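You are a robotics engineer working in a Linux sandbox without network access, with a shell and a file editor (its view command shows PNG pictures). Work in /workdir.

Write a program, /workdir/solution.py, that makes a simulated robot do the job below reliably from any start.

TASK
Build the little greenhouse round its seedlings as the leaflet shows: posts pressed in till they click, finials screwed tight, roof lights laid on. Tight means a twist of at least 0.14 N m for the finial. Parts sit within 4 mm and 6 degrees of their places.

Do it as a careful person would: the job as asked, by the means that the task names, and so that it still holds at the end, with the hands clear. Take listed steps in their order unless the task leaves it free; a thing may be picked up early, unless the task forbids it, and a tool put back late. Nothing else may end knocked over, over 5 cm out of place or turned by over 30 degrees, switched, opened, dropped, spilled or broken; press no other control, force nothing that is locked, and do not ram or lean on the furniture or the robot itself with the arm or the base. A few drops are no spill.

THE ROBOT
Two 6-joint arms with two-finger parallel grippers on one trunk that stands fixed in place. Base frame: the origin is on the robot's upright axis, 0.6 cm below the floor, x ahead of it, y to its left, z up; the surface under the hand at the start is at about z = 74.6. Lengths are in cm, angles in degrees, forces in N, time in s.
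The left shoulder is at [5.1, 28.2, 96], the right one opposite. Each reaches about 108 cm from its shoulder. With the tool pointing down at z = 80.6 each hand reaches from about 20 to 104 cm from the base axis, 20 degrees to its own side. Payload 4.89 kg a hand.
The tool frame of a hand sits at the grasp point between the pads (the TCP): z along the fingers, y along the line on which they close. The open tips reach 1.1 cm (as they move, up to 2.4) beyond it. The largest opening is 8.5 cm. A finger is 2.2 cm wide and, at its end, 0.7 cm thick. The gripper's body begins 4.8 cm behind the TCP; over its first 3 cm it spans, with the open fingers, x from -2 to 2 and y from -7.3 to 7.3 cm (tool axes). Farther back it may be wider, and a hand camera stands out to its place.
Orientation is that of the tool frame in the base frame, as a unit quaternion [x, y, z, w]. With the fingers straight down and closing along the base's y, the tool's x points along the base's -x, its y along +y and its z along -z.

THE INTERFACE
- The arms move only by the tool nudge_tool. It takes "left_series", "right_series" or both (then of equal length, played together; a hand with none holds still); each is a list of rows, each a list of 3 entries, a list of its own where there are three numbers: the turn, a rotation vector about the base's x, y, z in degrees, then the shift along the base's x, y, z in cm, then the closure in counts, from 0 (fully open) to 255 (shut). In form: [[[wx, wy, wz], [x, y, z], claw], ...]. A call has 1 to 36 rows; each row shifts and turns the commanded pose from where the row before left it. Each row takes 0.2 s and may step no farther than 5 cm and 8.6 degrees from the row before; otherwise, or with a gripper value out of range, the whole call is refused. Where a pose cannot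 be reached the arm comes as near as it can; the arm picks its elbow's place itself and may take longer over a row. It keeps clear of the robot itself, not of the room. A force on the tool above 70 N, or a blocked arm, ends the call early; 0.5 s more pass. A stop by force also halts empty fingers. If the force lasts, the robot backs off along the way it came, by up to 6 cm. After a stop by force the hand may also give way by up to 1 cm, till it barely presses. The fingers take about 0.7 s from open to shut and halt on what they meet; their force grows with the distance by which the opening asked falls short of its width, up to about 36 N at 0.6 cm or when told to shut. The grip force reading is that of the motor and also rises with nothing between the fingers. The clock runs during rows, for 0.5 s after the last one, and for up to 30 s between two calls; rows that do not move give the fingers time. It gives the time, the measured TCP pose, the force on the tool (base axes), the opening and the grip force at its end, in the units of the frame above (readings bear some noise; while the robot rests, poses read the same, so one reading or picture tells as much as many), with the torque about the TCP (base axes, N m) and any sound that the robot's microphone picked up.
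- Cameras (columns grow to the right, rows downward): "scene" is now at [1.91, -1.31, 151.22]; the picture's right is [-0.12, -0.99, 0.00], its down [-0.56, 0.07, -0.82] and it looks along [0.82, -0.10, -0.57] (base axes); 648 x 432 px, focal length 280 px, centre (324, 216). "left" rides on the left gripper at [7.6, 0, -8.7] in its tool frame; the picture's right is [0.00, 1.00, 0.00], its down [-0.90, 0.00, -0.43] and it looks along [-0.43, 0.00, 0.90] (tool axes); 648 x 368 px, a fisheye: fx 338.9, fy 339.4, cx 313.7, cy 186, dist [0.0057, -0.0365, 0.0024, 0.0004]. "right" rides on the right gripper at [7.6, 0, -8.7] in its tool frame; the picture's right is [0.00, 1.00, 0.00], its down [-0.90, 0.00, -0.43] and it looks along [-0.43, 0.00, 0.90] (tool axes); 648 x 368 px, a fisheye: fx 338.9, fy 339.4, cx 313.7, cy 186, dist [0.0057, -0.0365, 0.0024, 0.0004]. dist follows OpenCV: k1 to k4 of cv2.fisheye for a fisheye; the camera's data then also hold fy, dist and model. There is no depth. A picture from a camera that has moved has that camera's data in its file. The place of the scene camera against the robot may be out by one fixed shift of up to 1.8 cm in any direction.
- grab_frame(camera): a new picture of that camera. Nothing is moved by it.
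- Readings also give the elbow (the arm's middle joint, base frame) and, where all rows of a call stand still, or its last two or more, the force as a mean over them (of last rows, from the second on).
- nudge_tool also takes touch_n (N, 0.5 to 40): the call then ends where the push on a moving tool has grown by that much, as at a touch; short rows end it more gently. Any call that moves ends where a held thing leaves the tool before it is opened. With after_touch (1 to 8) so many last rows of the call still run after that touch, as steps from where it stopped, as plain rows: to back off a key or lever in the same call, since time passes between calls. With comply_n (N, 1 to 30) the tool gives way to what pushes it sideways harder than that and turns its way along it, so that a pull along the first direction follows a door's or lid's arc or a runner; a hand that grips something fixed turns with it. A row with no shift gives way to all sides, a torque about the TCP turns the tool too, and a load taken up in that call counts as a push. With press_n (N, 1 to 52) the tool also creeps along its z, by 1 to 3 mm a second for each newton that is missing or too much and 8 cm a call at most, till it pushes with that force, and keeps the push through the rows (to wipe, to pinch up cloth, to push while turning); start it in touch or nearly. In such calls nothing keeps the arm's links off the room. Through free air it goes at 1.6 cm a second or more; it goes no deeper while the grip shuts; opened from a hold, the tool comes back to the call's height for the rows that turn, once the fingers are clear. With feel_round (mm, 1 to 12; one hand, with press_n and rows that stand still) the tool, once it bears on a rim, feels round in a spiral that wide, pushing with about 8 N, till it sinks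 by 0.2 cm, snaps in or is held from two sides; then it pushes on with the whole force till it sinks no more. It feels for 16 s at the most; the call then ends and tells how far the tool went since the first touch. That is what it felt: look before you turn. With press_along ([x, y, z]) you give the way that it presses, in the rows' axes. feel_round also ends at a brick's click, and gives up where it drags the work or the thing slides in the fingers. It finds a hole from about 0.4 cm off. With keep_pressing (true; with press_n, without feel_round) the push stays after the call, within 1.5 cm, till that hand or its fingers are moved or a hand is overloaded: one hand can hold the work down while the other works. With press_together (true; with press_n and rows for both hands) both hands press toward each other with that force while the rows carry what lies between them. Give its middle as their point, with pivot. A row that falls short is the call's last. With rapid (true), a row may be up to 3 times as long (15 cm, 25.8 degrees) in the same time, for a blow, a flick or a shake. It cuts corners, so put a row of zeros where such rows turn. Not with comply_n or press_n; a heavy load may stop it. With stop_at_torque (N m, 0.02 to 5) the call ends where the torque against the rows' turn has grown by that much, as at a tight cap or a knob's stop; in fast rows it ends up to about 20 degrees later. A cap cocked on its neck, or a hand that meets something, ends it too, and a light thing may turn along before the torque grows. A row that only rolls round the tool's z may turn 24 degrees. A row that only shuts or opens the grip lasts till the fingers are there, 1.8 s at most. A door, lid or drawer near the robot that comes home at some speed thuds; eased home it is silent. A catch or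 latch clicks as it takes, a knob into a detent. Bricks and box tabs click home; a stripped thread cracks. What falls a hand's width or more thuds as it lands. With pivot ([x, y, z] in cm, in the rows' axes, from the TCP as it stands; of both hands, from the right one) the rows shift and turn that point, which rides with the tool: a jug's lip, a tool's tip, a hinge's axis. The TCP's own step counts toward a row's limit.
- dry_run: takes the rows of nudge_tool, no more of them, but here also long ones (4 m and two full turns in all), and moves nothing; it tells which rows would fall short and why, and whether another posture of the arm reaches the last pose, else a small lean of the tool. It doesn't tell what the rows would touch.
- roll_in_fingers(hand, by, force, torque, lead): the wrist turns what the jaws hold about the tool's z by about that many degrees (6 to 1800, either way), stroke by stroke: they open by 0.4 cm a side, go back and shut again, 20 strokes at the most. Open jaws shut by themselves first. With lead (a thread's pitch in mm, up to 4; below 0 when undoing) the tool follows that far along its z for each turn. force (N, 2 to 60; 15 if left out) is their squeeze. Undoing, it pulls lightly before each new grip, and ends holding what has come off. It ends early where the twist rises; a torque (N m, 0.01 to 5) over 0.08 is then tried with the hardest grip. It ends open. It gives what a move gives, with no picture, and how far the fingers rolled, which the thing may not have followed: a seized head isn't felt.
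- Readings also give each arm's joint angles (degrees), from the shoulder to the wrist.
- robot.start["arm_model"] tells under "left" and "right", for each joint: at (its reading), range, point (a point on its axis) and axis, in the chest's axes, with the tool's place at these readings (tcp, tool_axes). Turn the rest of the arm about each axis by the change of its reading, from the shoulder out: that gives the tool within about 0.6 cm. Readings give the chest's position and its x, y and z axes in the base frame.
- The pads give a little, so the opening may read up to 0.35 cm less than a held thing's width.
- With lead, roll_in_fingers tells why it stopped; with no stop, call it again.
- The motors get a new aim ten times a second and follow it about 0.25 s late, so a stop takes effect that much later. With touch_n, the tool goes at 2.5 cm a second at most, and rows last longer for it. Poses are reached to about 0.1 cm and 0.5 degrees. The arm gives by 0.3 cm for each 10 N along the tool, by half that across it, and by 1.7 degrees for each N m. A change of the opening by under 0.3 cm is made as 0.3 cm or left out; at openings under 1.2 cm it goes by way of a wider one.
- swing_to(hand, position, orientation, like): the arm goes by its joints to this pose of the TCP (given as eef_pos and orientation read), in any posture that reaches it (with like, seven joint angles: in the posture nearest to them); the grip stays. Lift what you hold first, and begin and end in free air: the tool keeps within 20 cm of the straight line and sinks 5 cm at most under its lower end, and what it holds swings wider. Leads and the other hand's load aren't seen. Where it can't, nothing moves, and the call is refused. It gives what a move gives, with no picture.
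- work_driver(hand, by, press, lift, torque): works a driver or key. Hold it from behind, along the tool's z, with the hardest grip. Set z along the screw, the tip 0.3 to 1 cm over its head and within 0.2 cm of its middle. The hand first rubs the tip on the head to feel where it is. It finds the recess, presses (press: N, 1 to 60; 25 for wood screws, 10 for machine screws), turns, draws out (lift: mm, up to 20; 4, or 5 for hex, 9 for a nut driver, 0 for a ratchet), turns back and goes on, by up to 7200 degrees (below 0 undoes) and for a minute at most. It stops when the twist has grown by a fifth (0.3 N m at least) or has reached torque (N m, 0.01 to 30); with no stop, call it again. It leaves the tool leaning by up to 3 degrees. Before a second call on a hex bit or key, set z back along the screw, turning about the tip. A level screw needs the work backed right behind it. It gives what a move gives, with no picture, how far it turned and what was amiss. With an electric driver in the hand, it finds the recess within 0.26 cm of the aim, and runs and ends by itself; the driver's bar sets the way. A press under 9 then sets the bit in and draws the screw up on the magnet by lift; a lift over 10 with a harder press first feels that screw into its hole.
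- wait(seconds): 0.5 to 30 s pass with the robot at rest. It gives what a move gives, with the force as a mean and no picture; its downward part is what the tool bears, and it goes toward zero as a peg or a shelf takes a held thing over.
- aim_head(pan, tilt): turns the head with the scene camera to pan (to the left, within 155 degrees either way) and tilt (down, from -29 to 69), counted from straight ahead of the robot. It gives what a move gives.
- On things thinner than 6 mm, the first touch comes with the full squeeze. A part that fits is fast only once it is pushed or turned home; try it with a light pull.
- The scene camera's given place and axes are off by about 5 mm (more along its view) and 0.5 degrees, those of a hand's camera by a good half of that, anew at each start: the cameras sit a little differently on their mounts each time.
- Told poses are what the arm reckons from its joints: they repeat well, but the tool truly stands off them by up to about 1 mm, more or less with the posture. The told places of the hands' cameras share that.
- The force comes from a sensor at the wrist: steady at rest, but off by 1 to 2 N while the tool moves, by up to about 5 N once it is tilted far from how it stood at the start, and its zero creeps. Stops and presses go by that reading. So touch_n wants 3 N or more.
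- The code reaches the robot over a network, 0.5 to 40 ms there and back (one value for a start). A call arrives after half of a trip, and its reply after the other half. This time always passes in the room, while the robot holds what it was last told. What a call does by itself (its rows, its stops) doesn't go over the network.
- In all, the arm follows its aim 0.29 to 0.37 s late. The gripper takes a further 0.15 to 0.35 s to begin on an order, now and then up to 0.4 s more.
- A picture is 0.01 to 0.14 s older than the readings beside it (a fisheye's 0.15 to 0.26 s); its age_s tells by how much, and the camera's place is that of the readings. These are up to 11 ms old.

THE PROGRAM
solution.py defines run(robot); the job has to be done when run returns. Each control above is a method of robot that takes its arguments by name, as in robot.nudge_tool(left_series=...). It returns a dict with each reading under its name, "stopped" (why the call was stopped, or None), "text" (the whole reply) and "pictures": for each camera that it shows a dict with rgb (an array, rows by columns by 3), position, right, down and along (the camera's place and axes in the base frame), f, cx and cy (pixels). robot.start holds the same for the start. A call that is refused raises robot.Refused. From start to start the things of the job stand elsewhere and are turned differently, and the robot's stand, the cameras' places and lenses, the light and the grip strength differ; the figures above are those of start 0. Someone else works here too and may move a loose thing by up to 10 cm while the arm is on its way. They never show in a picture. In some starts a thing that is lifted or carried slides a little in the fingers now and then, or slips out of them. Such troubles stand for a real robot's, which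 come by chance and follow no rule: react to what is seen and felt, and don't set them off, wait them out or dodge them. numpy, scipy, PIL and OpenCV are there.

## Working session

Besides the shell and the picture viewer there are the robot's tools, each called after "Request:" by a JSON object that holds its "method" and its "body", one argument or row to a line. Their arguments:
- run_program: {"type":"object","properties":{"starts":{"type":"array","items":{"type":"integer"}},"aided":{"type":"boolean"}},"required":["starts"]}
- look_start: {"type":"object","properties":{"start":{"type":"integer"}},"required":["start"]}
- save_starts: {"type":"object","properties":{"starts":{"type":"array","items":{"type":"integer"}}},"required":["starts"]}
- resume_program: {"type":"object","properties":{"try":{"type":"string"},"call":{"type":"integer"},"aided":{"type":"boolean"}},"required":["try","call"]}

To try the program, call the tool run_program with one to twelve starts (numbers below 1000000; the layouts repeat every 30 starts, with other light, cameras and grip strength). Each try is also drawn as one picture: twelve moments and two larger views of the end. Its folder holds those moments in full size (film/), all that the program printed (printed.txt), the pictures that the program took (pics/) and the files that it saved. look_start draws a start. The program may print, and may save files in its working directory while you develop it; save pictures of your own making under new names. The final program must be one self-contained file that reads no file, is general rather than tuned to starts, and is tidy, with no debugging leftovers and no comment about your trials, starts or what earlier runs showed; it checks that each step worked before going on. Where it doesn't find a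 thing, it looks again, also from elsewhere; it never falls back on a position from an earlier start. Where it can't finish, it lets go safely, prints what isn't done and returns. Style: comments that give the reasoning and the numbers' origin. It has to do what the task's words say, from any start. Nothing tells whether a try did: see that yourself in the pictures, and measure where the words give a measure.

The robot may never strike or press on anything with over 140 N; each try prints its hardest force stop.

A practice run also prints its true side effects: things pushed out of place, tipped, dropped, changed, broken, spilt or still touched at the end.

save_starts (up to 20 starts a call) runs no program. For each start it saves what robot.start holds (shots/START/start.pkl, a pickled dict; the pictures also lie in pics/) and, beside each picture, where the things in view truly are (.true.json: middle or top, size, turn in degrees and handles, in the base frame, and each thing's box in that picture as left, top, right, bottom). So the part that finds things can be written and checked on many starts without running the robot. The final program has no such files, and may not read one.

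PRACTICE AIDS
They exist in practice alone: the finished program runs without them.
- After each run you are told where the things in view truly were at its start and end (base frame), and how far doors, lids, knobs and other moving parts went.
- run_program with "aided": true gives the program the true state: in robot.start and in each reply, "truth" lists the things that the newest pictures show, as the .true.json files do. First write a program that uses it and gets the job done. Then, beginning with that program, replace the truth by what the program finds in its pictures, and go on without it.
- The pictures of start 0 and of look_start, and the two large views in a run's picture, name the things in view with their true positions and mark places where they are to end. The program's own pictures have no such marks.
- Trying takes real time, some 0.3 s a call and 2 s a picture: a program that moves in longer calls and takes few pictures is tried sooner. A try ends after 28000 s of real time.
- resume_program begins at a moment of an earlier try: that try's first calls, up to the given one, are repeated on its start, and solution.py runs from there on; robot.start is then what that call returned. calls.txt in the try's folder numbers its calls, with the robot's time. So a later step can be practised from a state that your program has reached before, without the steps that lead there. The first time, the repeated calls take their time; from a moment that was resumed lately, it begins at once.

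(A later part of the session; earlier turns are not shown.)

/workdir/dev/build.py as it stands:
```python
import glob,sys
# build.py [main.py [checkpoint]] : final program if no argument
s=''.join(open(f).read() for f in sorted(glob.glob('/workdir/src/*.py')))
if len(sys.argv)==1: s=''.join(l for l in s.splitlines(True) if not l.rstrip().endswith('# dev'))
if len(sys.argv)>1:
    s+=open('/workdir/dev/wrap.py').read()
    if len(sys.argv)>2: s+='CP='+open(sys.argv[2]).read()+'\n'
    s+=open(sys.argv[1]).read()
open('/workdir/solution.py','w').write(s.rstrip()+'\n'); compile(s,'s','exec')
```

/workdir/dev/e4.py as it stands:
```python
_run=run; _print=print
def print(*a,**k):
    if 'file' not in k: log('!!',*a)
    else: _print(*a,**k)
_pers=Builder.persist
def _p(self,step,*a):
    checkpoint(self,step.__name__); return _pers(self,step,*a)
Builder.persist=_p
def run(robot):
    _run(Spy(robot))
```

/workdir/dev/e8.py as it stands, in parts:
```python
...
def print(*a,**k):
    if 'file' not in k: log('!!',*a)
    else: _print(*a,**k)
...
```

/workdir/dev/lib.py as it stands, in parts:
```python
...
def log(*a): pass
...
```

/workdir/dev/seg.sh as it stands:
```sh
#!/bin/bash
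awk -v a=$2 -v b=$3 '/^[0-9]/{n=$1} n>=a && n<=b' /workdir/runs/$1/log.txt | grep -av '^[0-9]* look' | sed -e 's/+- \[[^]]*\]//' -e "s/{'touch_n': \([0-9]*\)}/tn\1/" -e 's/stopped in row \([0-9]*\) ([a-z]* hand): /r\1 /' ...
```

View /workdir/view/end.png

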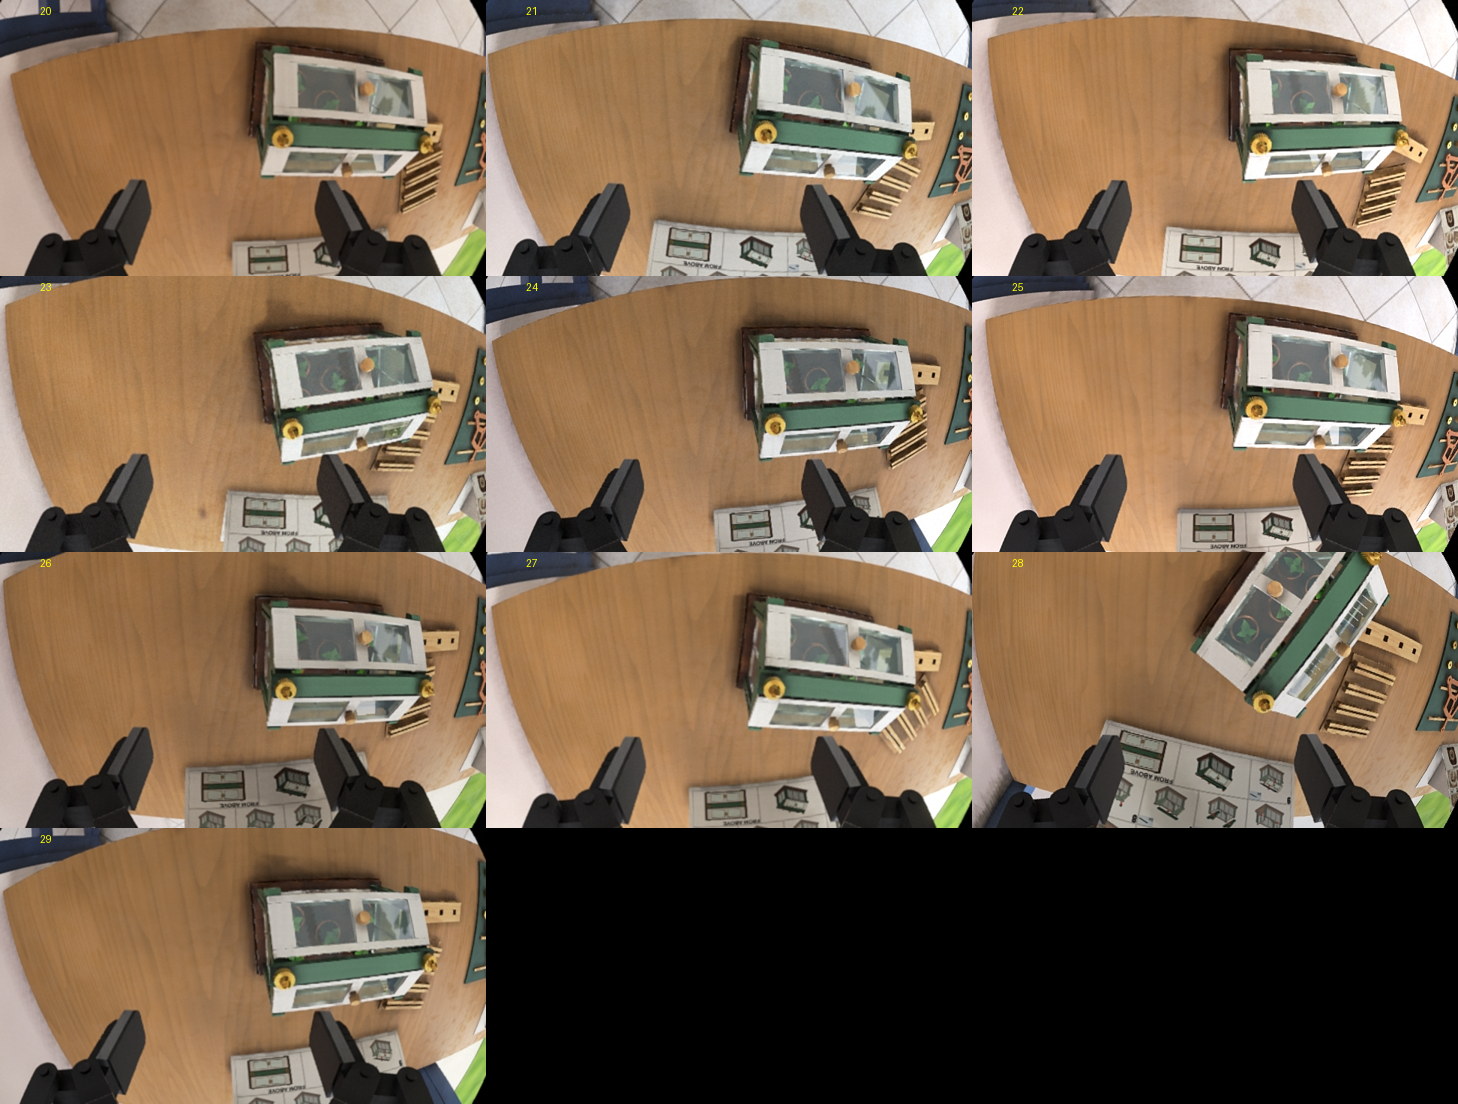

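View /workdir/view/m.png

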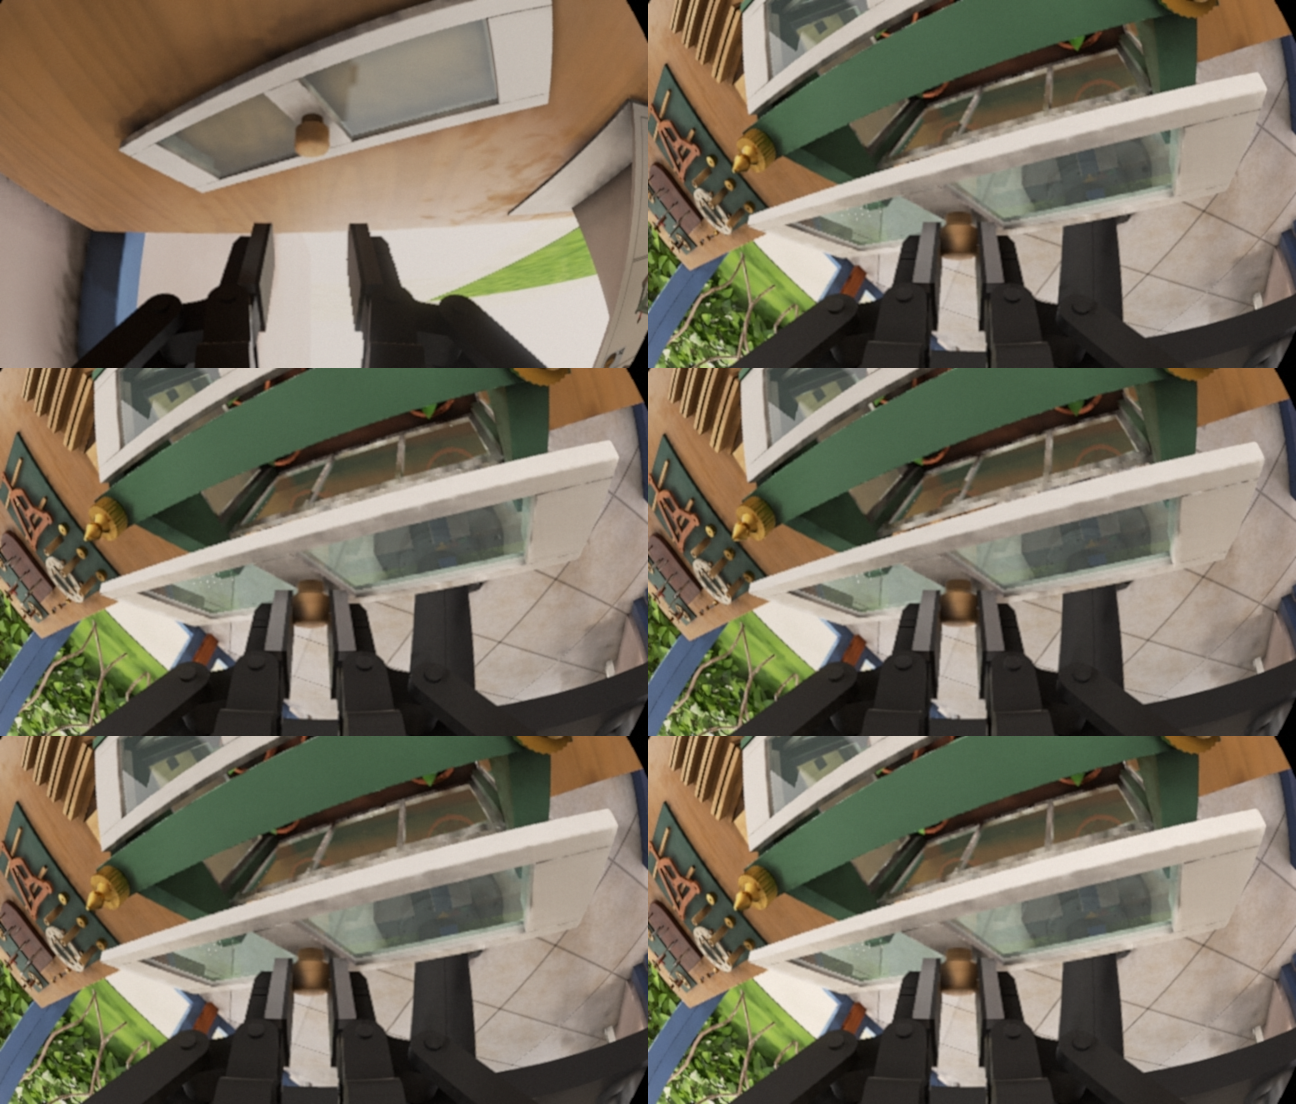

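```bash
cd /workdir && cat dev/lib.py | head -80; cat dev/vm.py; grep -ah "roof light held" runs/03[178]_*/log.txt | awk '{print $NF}' | sort -n | awk '{a[NR]=$1} END{for(i=1;i<=NR;i+=int(NR/25)) printf "%s ",a[i]; print NR}'; dev/seg.sh 038_start361 540 572 150
```

```text
import glob,pickle,json,os,sys,time
for _f in sorted(glob.glob('/workdir/src/*.py')): exec(compile(open(_f).read(),_f,'exec'))
from PIL import Image
def log(*a): pass
for _k in list(SHAPES): SHAPES["junk "+_k]=SHAPES[_k]
np.set_printoptions(precision=3,suppress=True,linewidth=200)
class H:
    def __init__(s,name,mount=None): s.tint=None; s.name=name; s.mount=np.eye(4) if mount is None else mount
def load(f,hands):
    d=pickle.load(open(f,'rb')); h=hands[d['hand']]; l=d['last']; n=d['hand']
    h.T=pose(l[n+'_eef_pos'],Rotation.from_quat(l[n+'_orientation']).as_rotvec(degrees=True)); h.width=l[n+'_width']
    v=View(d['pic'],h); v.d=d; v.name=f.split('/')[-1][:-4]; return v
def hands0(): return {'left':H('left',np.load('/workdir/dev/mL0.npy')),'right':H('right',np.load('/workdir/dev/mR0.npy'))}
def hands(): return {'left':H('left'),'right':H('right')}
def overlay(v,outlines,s=2,crop=None,gam=.75):
    im=(255*(v.rgb/255.)**gam).astype(np.uint8)
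    os_=[o for o in outlines if o.view is v and len(o.points)]
    if crop and os_:
        P=np.vstack([o.pixels for o in os_]); c=(P.min(0)+P.max(0))/2; W,Hh=crop
        s=min(8,W/(np.ptp(P[:,0])+24),Hh/(np.ptp(P[:,1])+24)); off=np.array([W/2,Hh/2])-c*s
    elif crop: W,Hh=crop; s=W/648; off=np.zeros(2)
    else: W,Hh=int(648*s),int(368*s); off=np.zeros(2)
    im=cv2.warpAffine(im,np.array([[s,0,off[0]],[0,s,off[1]]]),(W,Hh),flags=cv2.INTER_CUBIC)
    for o in os_:
        d=o.offsets(); w=(o.strength*np.exp(-.5*((o.places-d[:,None])/.8)**2)).max(1)
        for p,k in zip(v.project(apply(o.thing.T,o.points))*s+off,w):
            cv2.circle(im,(int(p[0]*16),int(p[1]*16)),20,(0,255,255) if k>.15 else (255,0,255),-1,cv2.LINE_AA,4)
    cv2.putText(im,getattr(v,'name',''),(3,14),0,.5,(255,255,0),1)
    return im
def save(ims,cols,f='/workdir/view/m.png'):
    Hh=max(i.shape[0] for i in ims);W=max(i.shape[1] for i in ims)
    ims=[np.pad(i,((0,Hh-i.shape[0]),(0,W-i.shape[1]),(0,0))) for i in ims]
    while len(ims)%cols: ims.append(ims[0]*0)
    Image.fromarray(np.vstack([np.hstack(ims[i:i+cols]) for i in range(0,len(ims),cols)])).save(f)
def truths(s):
    seen={}
    for f in glob.glob(f'/workdir/shots/{s}/pics/*.true.json'):
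        for t in json.load(open(f))['things']: seen[(t['name'],tuple(np.round(t['centre'])))]=t
    for f in glob.glob(f'/workdir/runs/007_start{s}/S*.pkl'):
        for t in pickle.load(open(f,'rb'))['truth'] or []: seen[(t['name'],tuple(np.round(t['centre'])))]=t
    return list(seen.values())
from scipy.spatial import cKDTree
def shape_mode():
    """outline points follow a rebuilt shape"""
    def offsets(self):
        if not len(self.points): return np.zeros(0)
        P=self.thing.shape.edges[:,:3]; d,i=cKDTree(P).query(self.points)
        Q=np.where((d<.03)[:,None],P[i],self.points)
        return dot(self.view.project(apply(self.thing.T,Q))-self.pixels,self.across)
    Outline.offsets=offsets
def flat(z): return Thing('table',upright(0,0,z),shape=Shape(box('table',(40,130),100,(-2,-.5))))
def wire(v,ths,crop=(660,400),gam=.75):
    im=(255*(v.rgb/255.)**gam).astype(np.uint8); L=[]
    for t in ths:
        e=t.shape.edges; s=e[:,:3]-apply(inv(t.T),v.T[:3,3]); e=e[(dot(s,e[:,6:9])<0)|(dot(s,e[:,9:12])<0)]
        L.append(v.project(apply(t.T,e[:,:3])))
    P=np.vstack(L); P=P[v.shows(P)]; c=(P.min(0)+P.max(0))/2; W,Hh=crop
    s=min(10,W/(np.ptp(P[:,0])+24),Hh/(np.ptp(P[:,1])+24)); off=np.array([W/2,Hh/2])-c*s
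    im=cv2.warpAffine(im,np.array([[s,0,off[0]],[0,s,off[1]]]),(W,Hh),flags=cv2.INTER_CUBIC)
    for p in P*s+off: cv2.circle(im,(int(p[0]*16),int(p[1]*16)),16,(0,255,255),-1,cv2.LINE_AA,4)
    cv2.putText(im,getattr(v,'name',''),(3,14),0,.5,(255,255,0),1)
    return im
def ortho(v,T,xr,yr,res):
    X,Y=np.meshgrid(np.arange(xr[0],xr[1],res),np.arange(yr[1],yr[0],-res))
    uv=v.project(apply(T,np.stack([X,Y,0*X],-1))).astype(np.float32)
    from vis0 import grid
    return grid(cv2.remap(v.rgb,uv,None,cv2.INTER_CUBIC),xr,yr,res)
NAME={'greenhouse plinth':'plinth','potted seedling':'pot','corner post':'post','ridge beam':'beam'}
def true_things(s):
    tr=truths(s); Z=[t for t in tr if 'plinth' in t['name']][0]['centre'][2]-1.2; things=[]
    for t in tr:
        k=NAME.get(t['name'],t['name'])
        if k in SHAPES: things.append(Thing(k,upright(*t['centre'][:2],Z+{'post':1.7,'long pane':.6,'short pane':.6}.get(k,0),t['yaw']+(90 if k=='gable' else 0))))
    return Z,things
def rays_of(v,uv):
    m=(np.asarray(uv,float)-v.centre)/v.focal; d=np.hypot(m[...,0],m[...,1])+1e-9; th=d.copy()
    for _ in range(8): th=d/np.polyval(v.lens,th*th)
    return np.concatenate([m*(np.sin(th)/d)[...,None],np.cos(th)[...,None]],-1)@v.T[:3,:3].T
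def stream(f):
    out=[]
# vm.py run:n run:n ... overlays from several runs
import sys; sys.path.insert(0,'/workdir/dev')
from lib import *
ims=[]; R={}
for a in sys.argv[1:]:
    name,n,*z=a.split(':'); n=int(n); r=R[name]=R.get(name) or Run(name)
    while r.calls[n-r.off][0]!='grab_frame': n+=1
    v=r.view(n); os_=[]; fs=[f for f in r.fits if n in f['ns']]
    if z and z[0]!='z': fs=[f for f in fs if f['state'][f['index']][0].startswith(z[0])]
    if fs:
        th,_=r.state(fs[-1])
        for i in {f['index'] for f in fs}: th[i].T=max([f for f in fs if f['index']==i],key=lambda f:f['share'])['after']
        for i in {f['index'] for f in fs}: os_+=[Outline(v,t,th,4) for t in family(th[i],th) if t is th[i] or t.kind!='pot']
    ims.append(overlay(v,os_,1.0,(400,300) if z and z[0]!='-' else None))
save(ims,min(3 if z and z[0]!='-' else 2,len(ims)))
0.04 0.09 0.11 0.14 0.18 0.23 0.26 0.29 0.35 0.39 0.46 0.53 0.56 0.59 0.60 0.62 0.63 0.65 0.66 0.67 0.69 0.70 0.72 0.73 0.76 0.79 792
540 r 2 [0.04 -0.07 -3.48] 169 p [85.82 -27.76 81.45] F [-1.4 0.5 -0.2] w 2.88
 fit 541 roof light [-0.03 0.03 0. 0. 0. 0.14] 0.83
542 r 2 [-0.08 0.04 -0.03] 169 p [85.73 -27.67 81.34] F [-1.0 -0.7 -0.1] w 2.88
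543 r 12 [0.01 -0.05 -4.42] 169 tn4 p [85.75 -27.68 76.97] F [-0.6 0.8 0.5] w 2.88
544 r 1 [0. 0. 0.] 255 p [85.69 -27.69 76.92] F [-0.9 0.5 0.2] w 1.47
545 r 5 [0. 0. 4.5] 255 p [85.71 -27.69 81.42] F [-0.2 0.2 -1.0] w 1.47
>> insert [0. 4.08 14.74]|0
546 r 21 [-13.45 33.73 13.76] 255 p [72.3 6.08 95.2] F [0.6 -1.7 -1.4] w 1.47
 fit 547 roof light held [-0.11 -0.01 0.04 -0.07 0.04 -0. ] 0.22
 fit 547 roof light held [-0.07 -0.01 0.36 -0.06 0.2 -0.02] 0.23
 fit 547 roof light held [0.17 0.04 -0.11 0.11 -0.54 0.02] 0.11
 fit 547 roof light held [0.04 0.01 -0.08 -0.01 -0.42 0.04] 0.13
 fit 547 roof light held [0.08 0. 0.23 0.01 0.14 0.01] 0.11
 fit 547 roof light held [0.04 -0. 0.35 -0.84 -2.89 1.45] 0.35
 fit 547 plinth [-0.06 0.12 0. 0. 0. 0.23] 0.70
 fit 547 plinth [-0.06 0.12 0. 0. 0. 0.23] 0.69
 fit 548 roof light held [-0.12 -0.01 0.05 -0.07 0.01 -0. ] 0.23
 fit 548 roof light held [-0.2 -0.01 0.26 -0.09 0.25 -0.02] 0.16
 fit 548 roof light held [0.09 0.06 -0.21 0.07 0.12 0.08] 0.09
 fit 548 roof light held [0.18 0. 0.03 -0.03 -0.14 0.04] 0.12
 fit 548 roof light held [0.07 0. 0.22 0.02 -0.01 -0.02] 0.11
 fit 548 roof light held [0.04 0.04 0.34 -1.06 -2.67 1.24] 0.34
 fit 548 plinth [0.01 0.03 0. 0. 0. -0.06] 0.64
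 fit 548 plinth [0.01 0.03 0. 0. 0. -0.07] 0.64
!! the roof light has slid in the fingers; trying again
549 wait r 0 {'seconds': 0.5} p [72.3 6.08 95.21] F [0.4 -1.6 -1.2] w 1.47
>> put_down [85.74 -27.72 73.08]|92 
550 r 25 [13.39 -33.8 -15.29] 255 tn15 p [85.71 -27.75 80.0] F [-1.6 0.4 -0.4] w 1.47
551 r 1 [-0.02 0.03 -0.58] 255 p [85.7 -27.76 79.4] F [-1.1 0.0 -1.1] w 1.47
552 r 4 [-0.01 0.04 -1.98] 255 tn4 p [85.71 -27.67 77.37] F [-1.3 -0.2 -0.2] w 1.47
553 r 7 [-0.02 -0.05 -0.95] 255 tn4 p [85.71 -27.78 76.67] F [-1.1 0.5 0.3] w 1.47 r7 TOUCH
>> let_go 
554 r 1 [0. 0. 0.] 181 p [85.71 -27.78 76.67] F [-0.9 0.3 -0.3] w 2.48
555 r 4 [0. 0. 4.5] 181 p [85.74 -27.78 81.23] F [-1.8 0.4 -0.8] w 2.48
>> install roof light [0. 4.08 14.74]|0
>> grasp roof light[85.74 -27.72 73.08] right tilt 0 cost 1.6
556 r 7 [0. 0.06 3.69] 169 p [85.74 -27.67 84.84] F [-1.0 0.3 -1.3] w 2.88
 fit 557 roof light [-0.02 -0.03 0. 0. 0. 4.65] 0.81
558 r 2 [-0.02 -0.08 -3.42] 169 p [85.67 -27.76 81.43] F [-1.1 0.1 -0.2] w 2.88
 fit 559 roof light [-0. 0.01 0. 0. 0. 0.12] 0.76
 fit 559 roof light [-0. 0.01 0. 0. 0. 0.12] 0.76
560 r 2 [0.05 0.01 -0.01] 169 p [85.78 -27.73 81.4] F [-0.7 -0.1 0.5] w 2.88
561 r 12 [-0.06 -0.02 -4.48] 169 tn4 p [85.71 -27.72 76.98] F [-0.8 0.8 0.7] w 2.88
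562 r 1 [0. 0. 0.] 255 p [85.7 -27.72 76.98] F [-1.2 0.6 0.4] w 1.47
563 r 5 [0. 0. 4.5] 255 p [85.76 -27.75 81.47] F [-1.0 0.5 -1.5] w 1.47
>> insert [0. 4.08 14.74]|0
564 r 21 [-13.53 33.91 13.78] 255 p [72.21 6.15 95.25] F [-0.1 -1.7 -1.2] w 1.47
 fit 565 roof light held [0.04 0.01 -0.06 -0.02 -0.08 0.05] 0.52
 fit 565 roof light held [0.07 -0.04 0.3 -0.06 0.3 -0.02] 0.51
 fit 565 roof light held [-0.14 -0.05 0.09 -0.05 1.44 -0.1 ] 0.14
 fit 565 roof light held [0.06 0.04 0.07 0.06 -1.44 -0.01] 0.12
 fit 565 roof light held [-0. 0.02 -0.1 -0.04 0.12 0.09] 0.08
 fit 565 roof light held [-0. -0.04 -0.07 0.04 -0.69 0.27] 0.54
 fit 565 plinth [-0.02 -0.02 -0. 0. 0. 0.14] 0.65
 fit 565 plinth [-0.02 -0.03 0. 0. 0. 0.15] 0.66
566 r 3 [0.59 0. -2.26] 255 p [72.77 6.15 92.9] F [0.0 -1.3 -1.6] w 1.47
 fit 567 roof light held [0.07 0.02 -0.01 -0.04 -0.22 0.14] 0.53
 fit 567 roof light held [0.1 -0.03 0.34 -0.09 0.18 0.06] 0.56
 fit 567 roof light held [-0.09 -0.04 0.22 -0.05 1.1 -0.06] 0.16
 fit 567 roof light held [0.16 0.01 0.14 0.01 -1.02 0.01] 0.10
 fit 567 roof light held [0.04 0. 0.04 0.01 -0.33 0.01] 0.07
 fit 567 roof light held [0.02 -0.03 -0.02 0.05 -0.79 0.4 ] 0.55
 fit 567 plinth [-0.03 0.06 -0. 0. 0. 0.24] 0.53
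 fit 567 plinth [-0.03 0.06 0. 0. 0. 0.25] 0.52
568 r 1 [0.04 0. -0.14] 255 p [72.79 6.17 92.81] F [-0.2 -2.1 -1.6] w 1.47
569 r 8 [0.28 0. -1.01] 255 tn4 p [73.05 6.19 91.81] F [0.5 -0.7 -1.7] w 1.47
570 r 8 [0.3 0.01 -1.08] 255 tn4 p [73.25 6.16 91.19] F [-0.4 -1.5 -0.5] w 1.47 r8 TOUCH
height -0.022928566532257832
height -0.022928566532257832
>> let_go plinth[79.28 6.7 73.08]
571 r 1 [0. 0. 0.] 181 p [73.25 6.16 91.19] F [0.0 -1.6 -0.9] w 2.44
572 r 4 [0. 0. 4.5] 181 p [73.28 6.13 95.7] F [-0.6 -1.3 -1.3] w 2.44
```

```bash
cd /workdir && sed -n 80,140p dev/lib.py; python - <<'EOF'
import re,glob,collections
L=[]
for f in glob.glob('/workdir/runs/03[178]_*/log.txt'):
    d=collections.OrderedDict()
    for l in open(f,errors='ignore'):
        m=re.match(r'\s*fit (\d+) roof light held.* ([0-9.]+)\s*$',l)
        if m: d.setdefault(int(m[1]),[]).append(float(m[2]))
    L+=[(v[0],f.split('/')[-2],n) for n,v in d.items()]
L.sort(); print(len(L),[x[0] for x in L[::8]]); print(L[:16])
EOF
```

```text
    out=[]
    with open(f,'rb') as h:
        while True:
            try: out.append(pickle.load(h))
            except EOFError: return out
class Run:
    def __init__(s,name):
        s.dir=sorted(glob.glob(f'/workdir/runs/{name}*'))[0] if not os.path.isdir(f'/workdir/runs/{name}') else f'/workdir/runs/{name}'
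        s.calls=stream(s.dir+'/calls.pkl'); s.fits=stream(s.dir+'/fits.pkl')
        first=[int(l.split()[0]) for l in open(s.dir+'/log.txt') if l[0].isdigit()][0]; s.off=first-1
    def reply(s,n): return s.calls[n-s.off][2]
    def view(s,n,mount=None):
        name,k,q=s.calls[n-s.off]; p=dict(q['pictures'][k['camera']]); p['rgb']=cv2.imdecode(p['rgb'],1); c=k['camera']
        m=n
        while c+'_eef_pos' not in s.reply(m): m-=1
        l=s.reply(m)
        if mount is None:
            f=[f for f in s.fits if f['hand']==c]; mount=min(f,key=lambda f:abs(f['n']-n))['mount'] if f else np.eye(4)
        h=H(c,mount); h.T=pose(l[c+'_eef_pos'],Rotation.from_quat(l[c+'_orientation']).as_rotvec(degrees=True)); h.width=l[c+'_width']
        tints=s.__dict__.setdefault('tints',{})
        if c not in tints:
            tints[c]=None; tints[c]=s.view(next(i for i,x in enumerate(s.calls) if x[0]=='grab_frame' and x[1]['camera']==c)+s.off).hand.tint
        h.tint=tints[c]
        v=View(p,h); v.name=str(n); return v
    def state(s,f):
        th=[Thing(k,T) for k,T,p in f['state']]
        for t,(k,T,p) in zip(th,f['state']):
            if p is not None: t.attach(th[p])
        return th,th[f['index']]
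def scene_of(f):
    d=eval(open(f).read()); sc=Scene(); th=sc.things=[Thing(k,np.array(T)) for k,T,p in d['things']]; sc.table=th[0]
    for t,(k,T,p) in zip(th,d['things']):
        if p and not isinstance(p,str): t.parent=th[p]
    return sc
def plan_view(sc,name='',extra=(),s=6):
    im=np.full((72*s,120*s,3),255,np.uint8); Ti=inv(sc.table.T)
    px=lambda P:(np.stack([118-apply(Ti,P)[...,1],66-apply(Ti,P)[...,0]],-1)*s).astype(np.int32)
    for t in sc.things[1:]:
        c={'plinth':(160,60,40),'pot':(230,120,60),'finial':(200,170,0),'roof light':(120,120,120)}.get(t.kind,(0,0,255) if 'pane' in t.kind else (0,140,60))
        cv2.polylines(im,[cv2.convexHull(px(apply(t.T,t.shape.corners)))],True,c,1,cv2.LINE_AA)
    for t in extra: cv2.polylines(im,[cv2.convexHull(px(apply(t.T,t.shape.corners)))],True,(255,0,255),1,cv2.LINE_AA)
    cv2.polylines(im,[px(apply(sc.table.T,np.array([(0,120,0),(0,0,0),(66,0,0)])))],False,(0,0,0),1)
    for side in (1,-1):
        a=np.linspace(-1.3,1.3,60); cv2.polylines(im,[px(arm_base(side)+90*np.stack([np.cos(a),np.sin(a),0*a],-1))],False,(200,200,200),1)
    cv2.putText(im,str(name),(3,14),0,.5,(0,0,0),1); return im
142 [0.22, 0.49, 0.57, 0.59, 0.6, 0.62, 0.63, 0.65, 0.66, 0.67, 0.68, 0.69, 0.71, 0.72, 0.73, 0.74, 0.78, 0.81]
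[(0.22, '038_start361', 547), (0.23, '038_start361', 548), (0.38, '031_start307', 668), (0.41, '031_start307', 670), (0.46, '038_start343', 512), (0.47, '031_start283', 519), (0.48, '038_start343', 510), (0.49, '038_start345', 523), (0.49, '038_start360', 541), (0.52, '038_start360', 543), (0.52, '038_start361', 565), (0.53, '031_start283', 521), (0.53, '037_start600006', 543), (0.53, '038_start361', 567), (0.56, '037_start334', 553), (0.56, '038_start341', 591)]
```

```bash
cd /workdir && python dev/vm.py 031_start307:668:- 038_start343:512:- 031_start283:519:- 038_start345:523:- 038_start360:541:- 038_start361:565:- 2>&1 | tail -3; sed -i 's/if z and z\[0\]!=.z.: fs/if z and z[0] not in "z-": fs/' dev/vm.py; python dev/vm.py 031_start307:668:- 038_start343:512:- 031_start283:519:- 038_start345:523:- 038_start360:541:- 038_start361:565:-
```

```text
(no output)
```

View /workdir/view/m.png

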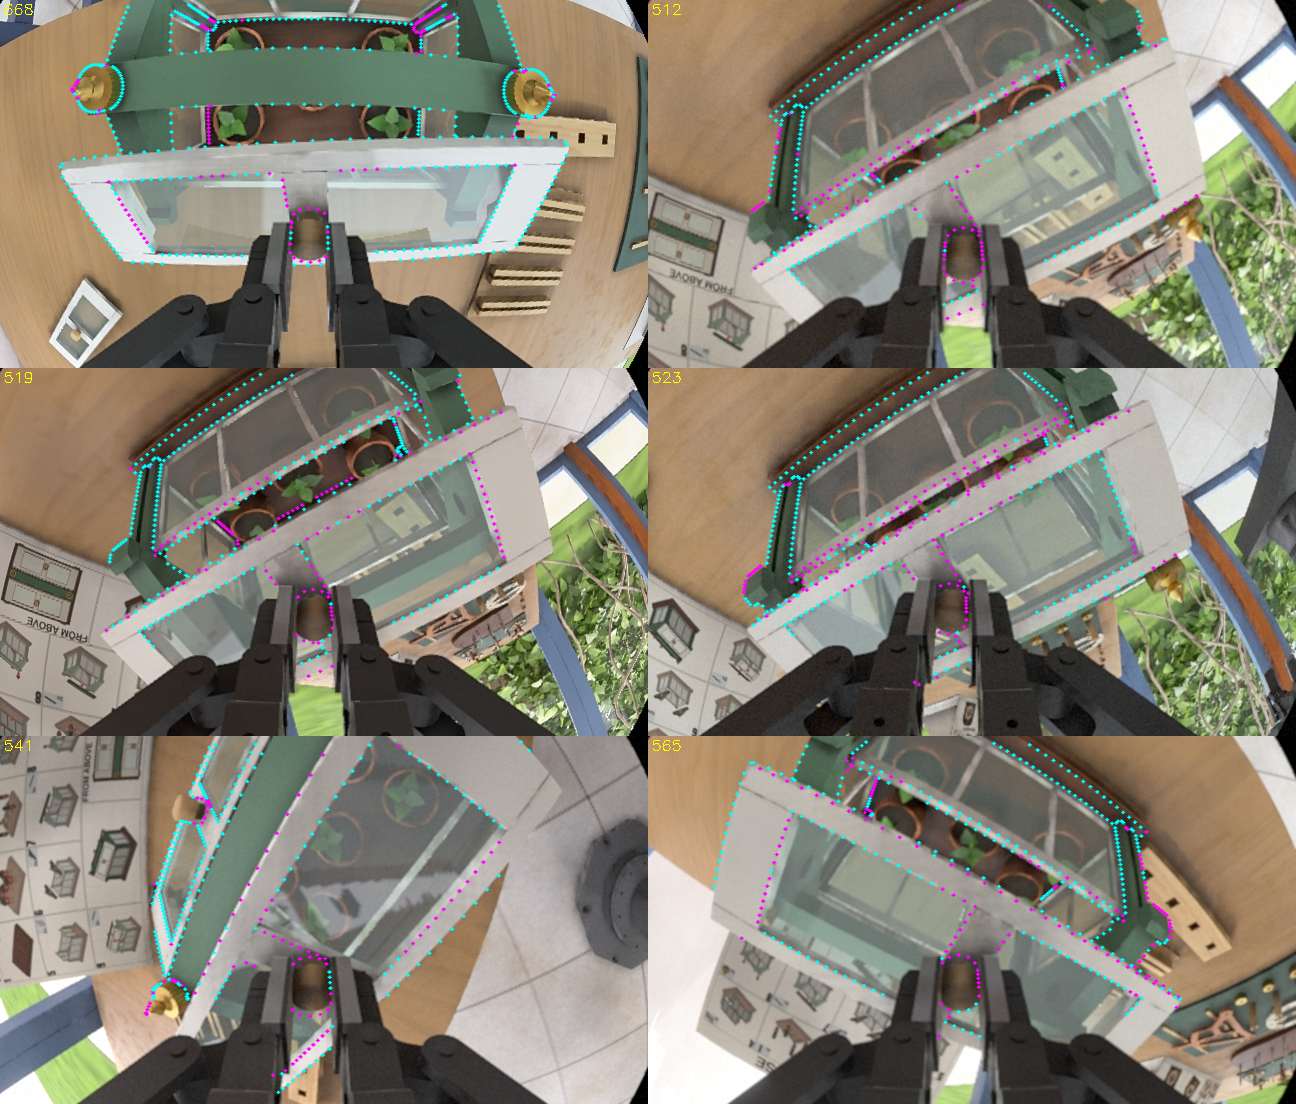

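```bash
cd /workdir && python dev/build.py dev/e4.py && wc -l solution.py
```

```text
1908 solution.py
```

Request:
{"method": "run_program", "body": {
  "starts": [20,25,21,50,55,52,53,58],
  "aided": true
}}

```text
start 20: the program ran to its end; ended at 1830 s after 765 calls; force stops 0; side effects: none; picture: runs/040_start20/film.png
truly, at the start (base frame, cm): greenhouse plinth middle [91.3, -13.8, 74.3], turned 88.0 degrees; potted seedling middle [76.1, -8.6, 76.2], turned 141.0 degrees; potted seedling middle [71.4, -29.9, 76.2], turned 118.0 degrees; potted seedling middle [61.0, -21.7, 76.2], turned -72.0 degrees; potted seedling middle [73.9, -22.1, 76.2], turned -177.0 degrees; potted seedling middle [79.3, -41.0, 76.2], turned -40.0 degrees; long pane middle [99.4, 20.3, 78.6], turned -89.0 degrees; short pane middle [90.4, 20.2, 78.6], turned -89.0 degrees; long pane middle [94.9, 20.3, 78.6], turned -89.0 degrees; short pane middle [85.9, 20.2, 78.6], turned -89.0 degrees; gable middle [67.1, 15.3, 76.3], turned -167.0 degrees; roof light middle [87.4, -39.8, 74.5], turned -86.0 degrees; gable middle [76.9, 34.3, 76.3], turned 83.0 degrees; roof light middle [110.5, -43.4, 74.5], turned -62.0 degrees; ridge beam middle [68.0, -12.6, 73.6], turned -87.0 degrees; corner post middle [78.3, 20.2, 79.7], turned -91.0 degrees
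truly, at the end (base frame, cm): greenhouse plinth middle [71.9, -9.9, 74.3], turned 87.0 degrees; potted seedling middle [69.6, -3.9, 77.4], turned 117.0 degrees; potted seedling middle [72.0, -10.0, 77.4], turned 130.0 degrees; potted seedling middle [68.8, -15.7, 77.4], turned -61.0 degrees; potted seedling middle [75.1, -4.1, 77.4], turned -166.0 degrees; potted seedling middle [74.4, -16.1, 77.4], turned -57.0 degrees; long pane middle [65.7, -9.6, 80.4], turned -93.0 degrees; short pane middle [72.5, -0.1, 80.4], turned -3.0 degrees; long pane middle [78.3, -10.3, 80.4], turned -93.0 degrees; short pane middle [71.4, -19.7, 80.4], turned -3.0 degrees; gable middle [71.4, -19.7, 88.8], turned 86.0 degrees; roof light middle [77.0, -10.2, 88.9], turned -93.0 degrees; gable middle [72.6, -0.2, 88.8], turned 87.0 degrees; roof light middle [67.1, -9.6, 88.9], turned 87.0 degrees; ridge beam middle [72.0, -9.9, 90.7], turned -93.0 degrees; corner post middle [66.2, 0.2, 80.3], turned -94.0 degrees

start 25: the program ran to its end; ended at 1299 s after 590 calls; force stops 0; side effects: none; picture: runs/040_start25/film.png
truly, at the start (base frame, cm): greenhouse plinth middle [81.1, -15.7, 74.8], turned -94.0 degrees; potted seedling middle [65.8, -23.2, 76.7], turned 168.0 degrees; potted seedling middle [69.3, -41.9, 76.7], turned -71.0 degrees; potted seedling middle [62.7, -48.7, 76.7], turned 153.0 degrees; potted seedling middle [90.5, -56.4, 76.7], turned -147.0 degrees; potted seedling middle [65.5, -34.4, 76.7], turned 170.0 degrees; long pane middle [99.9, 10.7, 79.1], turned -96.0 degrees; short pane middle [90.9, 11.6, 79.1], turned -96.0 degrees; long pane middle [95.4, 11.1, 79.1], turned -96.0 degrees; short pane middle [86.5, 12.0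, 79.1], turned -96.0 degrees; gable middle [66.6, 18.3, 76.9], turned 7.0 degrees; roof light middle [80.0, -41.4, 75.0], turned -104.0 degrees; gable middle [72.4, 18.2, 76.9], turned -4.0 degrees; roof light middle [98.0, -46.4, 75.0], turned 167.0 degrees; ridge beam middle [65.6, -6.0, 74.1], turned -76.0 degrees; corner post middle [78.8, 25.7, 80.2], turned -95.0 degrees
truly, at the end (base frame, cm): greenhouse plinth middle [69.7, -11.8, 74.8], turned -94.0 degrees; potted seedling middle [67.4, -5.7, 77.9], turned -45.0 degrees; potted seedling middle [69.8, -11.8, 77.9], turned -45.0 degrees; potted seedling middle [66.6, -17.7, 77.9], turned 180.0 degrees; potted seedling middle [72.1, -18.0, 77.9], turned -165.0 degrees; potted seedling middle [73.0, -6.0, 77.9], turned -165.0 degrees; long pane middle [63.5, -11.3, 80.9], turned 86.0 degrees; short pane middle [70.4, -2.1, 80.9], turned -4.0 degrees; long pane middle [76.1, -12.2, 80.9], turned 86.0 degrees; short pane middle [69.1, -21.7, 80.9], turned -4.0 degrees; gable middle [69.1, -21.6, 89.3], turned 86.0 degrees; roof light middle [74.7, -12.1, 89.5], turned -94.0 degrees; gable middle [70.4, -2.1, 89.3], turned 85.0 degrees; roof light middle [64.8, -11.5, 89.5], turned -94.0 degrees; ridge beam middle [69.8, -11.8, 91.3], turned -93.0 degrees; corner post middle [76.7, -2.5, 80.8], turned 176.0 degrees

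start 21: the program ran to its end; ended at 1326 s after 572 calls; force stops 0; side effects: none; picture: runs/040_start21/film.png
truly, at the start (base frame, cm): greenhouse plinth middle [88.4, -9.5, 75.4], turned 2.0 degrees; potted seedling middle [78.5, -26.5, 77.3], turned -73.0 degrees; potted seedling middle [76.8, -33.8, 77.3], turned -41.0 degrees; potted seedling middle [81.1, -40.7, 77.3], turned -89.0 degrees; potted seedling middle [77.0, -51.1, 77.3], turned -33.0 degrees; potted seedling middle [71.6, -42.0, 77.3], turned -50.0 degrees; long pane middle [105.4, 22.9, 79.7], turned -107.0 degrees; short pane middle [96.8, 25.6, 79.7], turned -107.0 degrees; long pane middle [101.1, 24.2, 79.7], turned -107.0 degrees; short pane middle [92.5, 26.9, 79.7], turned -107.0 degrees; gable middle [69.4, 14.7, 77.4], turned -7.0 degrees; roof light middle [89.5, -36.1, 75.6], turned -93.0 degrees; gable middle [77.5, 39.0, 77.4], turned -73.0 degrees; roof light middle [100.1, -39.7, 75.6], turned -91.0 degrees; ridge beam middle [71.7, -8.8, 74.7], turned -82.0 degrees; corner post middle [83.6, 30.4, 80.8], turned -87.0 degrees
truly, at the end (base frame, cm): greenhouse plinth middle [77.6, -1.9, 75.4], turned 86.0 degrees; potted seedling middle [80.9, 3.9, 78.5], turned -77.0 degrees; potted seedling middle [75.3, 4.3, 78.5], turned -60.0 degrees; potted seedling middle [74.5, -7.8, 78.5], turned -49.0 degrees; potted seedling middle [77.6, -1.9, 78.5], turned 9.0 degrees; potted seedling middle [80.1, -8.1, 78.5], turned -68.0 degrees; long pane middle [71.3, -1.5, 81.5], turned 86.0 degrees; short pane middle [77.0, -11.7, 81.5], turned 176.0 degrees; long pane middle [83.9, -2.3, 81.5], turned 87.0 degrees; short pane middle [78.2, 7.9, 81.5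], turned 176.0 degrees; gable middle [78.2, 7.8, 89.8], turned 86.0 degrees; roof light middle [82.6, -2.3, 90.0], turned -93.0 degrees; gable middle [77.0, -11.7, 89.8], turned -93.0 degrees; roof light middle [72.7, -1.6, 90.0], turned 87.0 degrees; ridge beam middle [77.6, -1.9, 91.8], turned -93.0 degrees; corner post middle [71.9, 8.3, 81.4], turned -94.0 degrees

start 50: the program ran to its end; ended at 1459 s after 682 calls; force stops 0; side effects: none; picture: runs/040_start50/film.png
truly, at the start (base frame, cm): greenhouse plinth middle [91.3, -13.8, 75.5], turned 88.0 degrees; potted seedling middle [76.1, -8.6, 77.4], turned 141.0 degrees; potted seedling middle [71.4, -29.9, 77.4], turned 118.0 degrees; potted seedling middle [61.0, -21.7, 77.4], turned -72.0 degrees; potted seedling middle [73.9, -22.1, 77.4], turned -177.0 degrees; potted seedling middle [79.3, -41.0, 77.4], turned -40.0 degrees; long pane middle [99.4, 20.3, 79.8], turned -89.0 degrees; short pane middle [90.4, 20.2, 79.8], turned -89.0 degrees; long pane middle [94.9, 20.3, 79.8], turned -89.0 degrees; short pane middle [85.9, 20.2, 79.8], turned -89.0 degrees; gable middle [67.1, 15.3, 77.6], turned -167.0 degrees; roof light middle [87.4, -39.8, 75.7], turned -86.0 degrees; gable middle [76.9, 34.3, 77.6], turned 83.0 degrees; roof light middle [110.5, -43.4, 75.7], turned -62.0 degrees; ridge beam middle [68.0, -12.6, 74.8], turned -87.0 degrees; corner post middle [78.3, 20.2, 80.9], turned -91.0 degrees
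truly, at the end (base frame, cm): greenhouse plinth middle [72.1, -11.0, 75.5], turned 87.0 degrees; potted seedling middle [69.6, -4.9, 78.6], turned 152.0 degrees; potted seedling middle [72.1, -11.0, 78.6], turned 130.0 degrees; potted seedling middle [69.0, -16.9, 78.6], turned -61.0 degrees; potted seedling middle [75.2, -5.2, 78.6], turned 174.0 degrees; potted seedling middle [74.7, -17.2, 78.6], turned -57.0 degrees; long pane middle [65.8, -10.7, 81.6], turned -93.0 degrees; short pane middle [72.6, -1.3, 81.6], turned -3.0 degrees; long pane middle [78.4, -11.3, 81.6], turned -93.0 degrees; short pane middle [71.5, -20.8, 81.6], turned -3.0 degrees; gable middle [71.7, -20.8, 90.0], turned 88.0 degrees; roof light middle [77.1, -11.2, 90.2], turned -93.0 degrees; gable middle [72.6, -1.2, 90.0], turned 87.0 degrees; roof light middle [67.2, -10.8, 90.2], turned 87.0 degrees; ridge beam middle [72.1, -11.1, 92.0], turned -93.0 degrees; corner post middle [66.3, -0.9, 81.5], turned -92.0 degrees

start 55: the program ran to its end; ended at 1326 s after 596 calls; force stops 0; side effects: none; picture: runs/040_start55/film.png
truly, at the start (base frame, cm): greenhouse plinth middle [81.1, -15.7, 74.3], turned -94.0 degrees; potted seedling middle [65.8, -23.2, 76.2], turned 168.0 degrees; potted seedling middle [69.3, -41.9, 76.2], turned -71.0 degrees; potted seedling middle [62.7, -48.7, 76.2], turned 153.0 degrees; potted seedling middle [90.5, -56.4, 76.2], turned -147.0 degrees; potted seedling middle [65.5, -34.4, 76.2], turned 170.0 degrees; long pane middle [99.9, 10.7, 78.6], turned -96.0 degrees; short pane middle [90.9, 11.6, 78.6], turned -96.0 degrees; long pane middle [95.4, 11.1, 78.6], turned -96.0 degrees; short pane middle [86.5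, 12.0, 78.6], turned -96.0 degrees; gable middle [66.6, 18.3, 76.4], turned 7.0 degrees; roof light middle [80.0, -41.4, 74.5], turned -104.0 degrees; gable middle [72.4, 18.2, 76.4], turned -4.0 degrees; roof light middle [98.0, -46.4, 74.5], turned 167.0 degrees; ridge beam middle [65.6, -6.0, 73.6], turned -76.0 degrees; corner post middle [78.8, 25.7, 79.7], turned -95.0 degrees
truly, at the end (base frame, cm): greenhouse plinth middle [69.9, -11.8, 74.3], turned -95.0 degrees; potted seedling middle [67.7, -5.6, 77.4], turned -46.0 degrees; potted seedling middle [69.9, -11.9, 77.4], turned -46.0 degrees; potted seedling middle [66.7, -17.6, 77.4], turned 178.0 degrees; potted seedling middle [72.2, -18.1, 77.4], turned -166.0 degrees; potted seedling middle [73.3, -6.0, 77.4], turned -166.0 degrees; long pane middle [63.7, -11.2, 80.4], turned 85.0 degrees; short pane middle [70.8, -2.1, 80.4], turned -5.0 degrees; long pane middle [76.2, -12.3, 80.4], turned 85.0 degrees; short pane middle [69.1, -21.6, 80.4], turned -5.0 degrees; gable middle [69.1, -21.5, 88.8], turned 85.0 degrees; roof light middle [74.9, -12.2, 89.0], turned -95.0 degrees; gable middle [70.8, -2.0, 88.8], turned 85.0 degrees; roof light middle [65.0, -11.4, 89.0], turned -95.0 degrees; ridge beam middle [70.0, -11.8, 90.8], turned -95.0 degrees; corner post middle [77.0, -2.6, 80.3], turned 175.0 degrees

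start 52: the program ran to its end; ended at 862 s after 507 calls; force stops 0; side effects: none; picture: runs/040_start52/film.png
truly, at the start (base frame, cm): greenhouse plinth middle [88.4, -12.2, 74.6], turned 2.0 degrees; potted seedling middle [73.0, -25.0, 76.5], turned -8.0 degrees; potted seedling middle [76.1, -51.8, 76.5], turned -163.0 degrees; potted seedling middle [107.2, -36.4, 76.5], turned -11.0 degrees; potted seedling middle [63.9, -30.7, 76.5], turned -154.0 degrees; potted seedling middle [70.7, -38.4, 76.5], turned 108.0 degrees; long pane middle [105.1, 23.1, 79.0], turned -85.0 degrees; short pane middle [96.1, 22.3, 79.0], turned -85.0 degrees; long pane middle [100.6, 22.7, 79.0], turned -85.0 degrees; short pane middle [91.6, 21.9, 79.0], turned -85.0 degrees; gable middle [67.5, 27.7, 76.7], turned 175.0 degrees; roof light middle [84.4, -34.6, 74.8], turned -95.0 degrees; gable middle [72.6, 18.1, 76.7], turned -1.0 degrees; roof light middle [97.2, -36.6, 74.8], turned -92.0 degrees; ridge beam middle [68.3, -3.7, 73.9], turned 74.0 degrees; corner post middle [84.5, 32.4, 80.0], turned -108.0 degrees
truly, at the end (base frame, cm): greenhouse plinth middle [72.3, -5.6, 74.6], turned 92.0 degrees; potted seedling middle [75.4, -11.5, 77.7], turned -35.0 degrees; potted seedling middle [69.8, -11.7, 77.7], turned -130.0 degrees; potted seedling middle [69.3, 0.3, 77.7], turned -54.0 degrees; potted seedling middle [72.4, -5.6, 77.7], turned -135.0 degrees; potted seedling middle [74.9, 0.5, 77.7], turned 155.0 degrees; long pane middle [66.1, -5.8, 80.8], turned -88.0 degrees; short pane middle [72.6, -15.3, 80.8], turned 2.0 degrees; long pane middle [78.6, -5.3, 80.8], turned -88.0 degrees; short pane middle [72.0, 4.2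, 80.8], turned -178.0 degrees; gable middle [71.8, 10.1, 74.3], turned -91.0 degrees; roof light middle [84.4, -34.6, 74.8], turned -95.0 degrees; gable middle [72.7, -15.4, 89.1], turned 92.0 degrees; roof light middle [97.2, -36.6, 74.8], turned -92.0 degrees; ridge beam middle [67.2, -53.2, 73.9], turned -63.0 degrees; corner post middle [66.4, -15.6, 80.6], turned -178.0 degrees

start 53: the program ran to its end; ended at 1283 s after 590 calls; force stops 0; side effects: none; picture: runs/040_start53/film.png
truly, at the start (base frame, cm): greenhouse plinth middle [88.3, -4.7, 75.1], turned 173.0 degrees; potted seedling middle [87.3, -19.4, 77.0], turned 69.0 degrees; potted seedling middle [76.9, -41.9, 77.0], turned 160.0 degrees; potted seedling middle [68.1, -14.8, 77.0], turned 19.0 degrees; potted seedling middle [77.5, -31.5, 77.0], turned 60.0 degrees; potted seedling middle [65.9, -32.3, 77.0], turned 117.0 degrees; long pane middle [104.3, 22.9, 79.4], turned -97.0 degrees; short pane middle [95.4, 24.0, 79.4], turned -97.0 degrees; long pane middle [99.9, 23.5, 79.4], turned -97.0 degrees; short pane middle [90.9, 24.6, 79.4], turned -97.0 degrees; gable middle [70.2, 25.6, 77.2], turned 175.0 degrees; roof light middle [87.5, -34.3, 75.3], turned -93.0 degrees; gable middle [74.5, 25.4, 77.2], turned 1.0 degrees; roof light middle [99.2, -46.6, 75.3], turned -112.0 degrees; ridge beam middle [78.1, 9.4, 74.4], turned 177.0 degrees; corner post middle [82.2, 35.7, 80.5], turned -92.0 degrees
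truly, at the end (base frame, cm): greenhouse plinth middle [79.9, 1.4, 75.1], turned 98.0 degrees; potted seedling middle [76.3, 7.0, 78.2], turned 63.0 degrees; potted seedling middle [81.9, 7.7, 78.2], turned -147.0 degrees; potted seedling middle [79.9, 1.5, 78.2], turned 28.0 degrees; potted seedling middle [83.6, -4.2, 78.2], turned 36.0 degrees; potted seedling middle [78.0, -5.0, 78.2], turned 140.0 degrees; long pane middle [73.6, 0.5, 81.2], turned -82.0 degrees; short pane middle [81.3, -8.2, 81.2], turned 8.0 degrees; long pane middle [86.1, 2.3, 81.2], turned -82.0 degrees; short pane middle [78.5, 11.1, 81.2], turned -172.0 degrees; gable middle [81.3, -8.3, 89.6], turned 98.0 degrees; roof light middle [75.0, 0.8, 89.8], turned -82.0 degrees; gable middle [78.5, 11.1, 89.6], turned 98.0 degrees; roof light middle [84.8, 2.0, 89.8], turned -82.0 degrees; ridge beam middle [79.9, 1.5, 91.6], turned -82.0 degrees; corner post middle [87.5, -7.4, 81.1], turned -172.0 degrees

start 58: the program ran to its end; ended at 1279 s after 560 calls; force stops 0; side effects: none; picture: runs/040_start58/film.png
truly, at the start (base frame, cm): greenhouse plinth middle [81.1, -20.8, 76.1], turned 73.0 degrees; potted seedling middle [66.4, -39.5, 78.0], turned 170.0 degrees; potted seedling middle [73.0, -46.6, 78.0], turned -74.0 degrees; potted seedling middle [61.4, -61.1, 78.0], turned -53.0 degrees; potted seedling middle [63.6, -48.3, 78.0], turned 18.0 degrees; potted seedling middle [70.0, -57.6, 78.0], turned 88.0 degrees; long pane middle [100.5, 3.2, 80.4], turned -84.0 degrees; short pane middle [91.6, 2.3, 80.4], turned -84.0 degrees; long pane middle [96.0, 2.7, 80.4], turned -84.0 degrees; short pane middle [87.1, 1.8, 80.4], turned -84.0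 degrees; gable middle [69.8, 8.3, 78.1], turned -6.0 degrees; roof light middle [81.6, -49.3, 76.3], turned -101.0 degrees; gable middle [73.8, 3.7, 78.1], turned -6.0 degrees; roof light middle [91.2, -51.5, 76.3], turned -95.0 degrees; ridge beam middle [65.2, -21.5, 75.4], turned -85.0 degrees; corner post middle [80.9, 12.1, 81.5], turned -96.0 degrees
truly, at the end (base frame, cm): greenhouse plinth middle [74.8, -20.5, 76.1], turned 147.0 degrees; potted seedling middle [71.3, -15.0, 79.2], turned 152.0 degrees; potted seedling middle [74.9, -20.5, 79.2], turned -46.0 degrees; potted seedling middle [81.5, -21.4, 79.2], turned -11.0 degrees; potted seedling middle [68.3, -19.6, 79.2], turned 61.0 degrees; potted seedling middle [78.4, -26.0, 79.2], turned -169.0 degrees; long pane middle [78.2, -15.2, 82.2], turned -33.0 degrees; short pane middle [66.6, -15.2, 82.2], turned 57.0 degrees; long pane middle [71.4, -25.8, 82.2], turned -32.0 degrees; short pane middle [83.1, -25.8, 82.2], turned -122.0 degrees; gable middle [83.1, -25.7, 90.5], turned 147.0 degrees; roof light middle [77.4, -16.2, 90.7], turned -32.0 degrees; gable middle [66.6, -15.2, 90.5], turned 147.0 degrees; roof light middle [72.1, -24.6, 90.7], turned -32.0 degrees; ridge beam middle [74.8, -20.5, 92.5], turned 148.0 degrees; corner post middle [70.0, -9.9, 82.1], turned -123.0 degrees
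```

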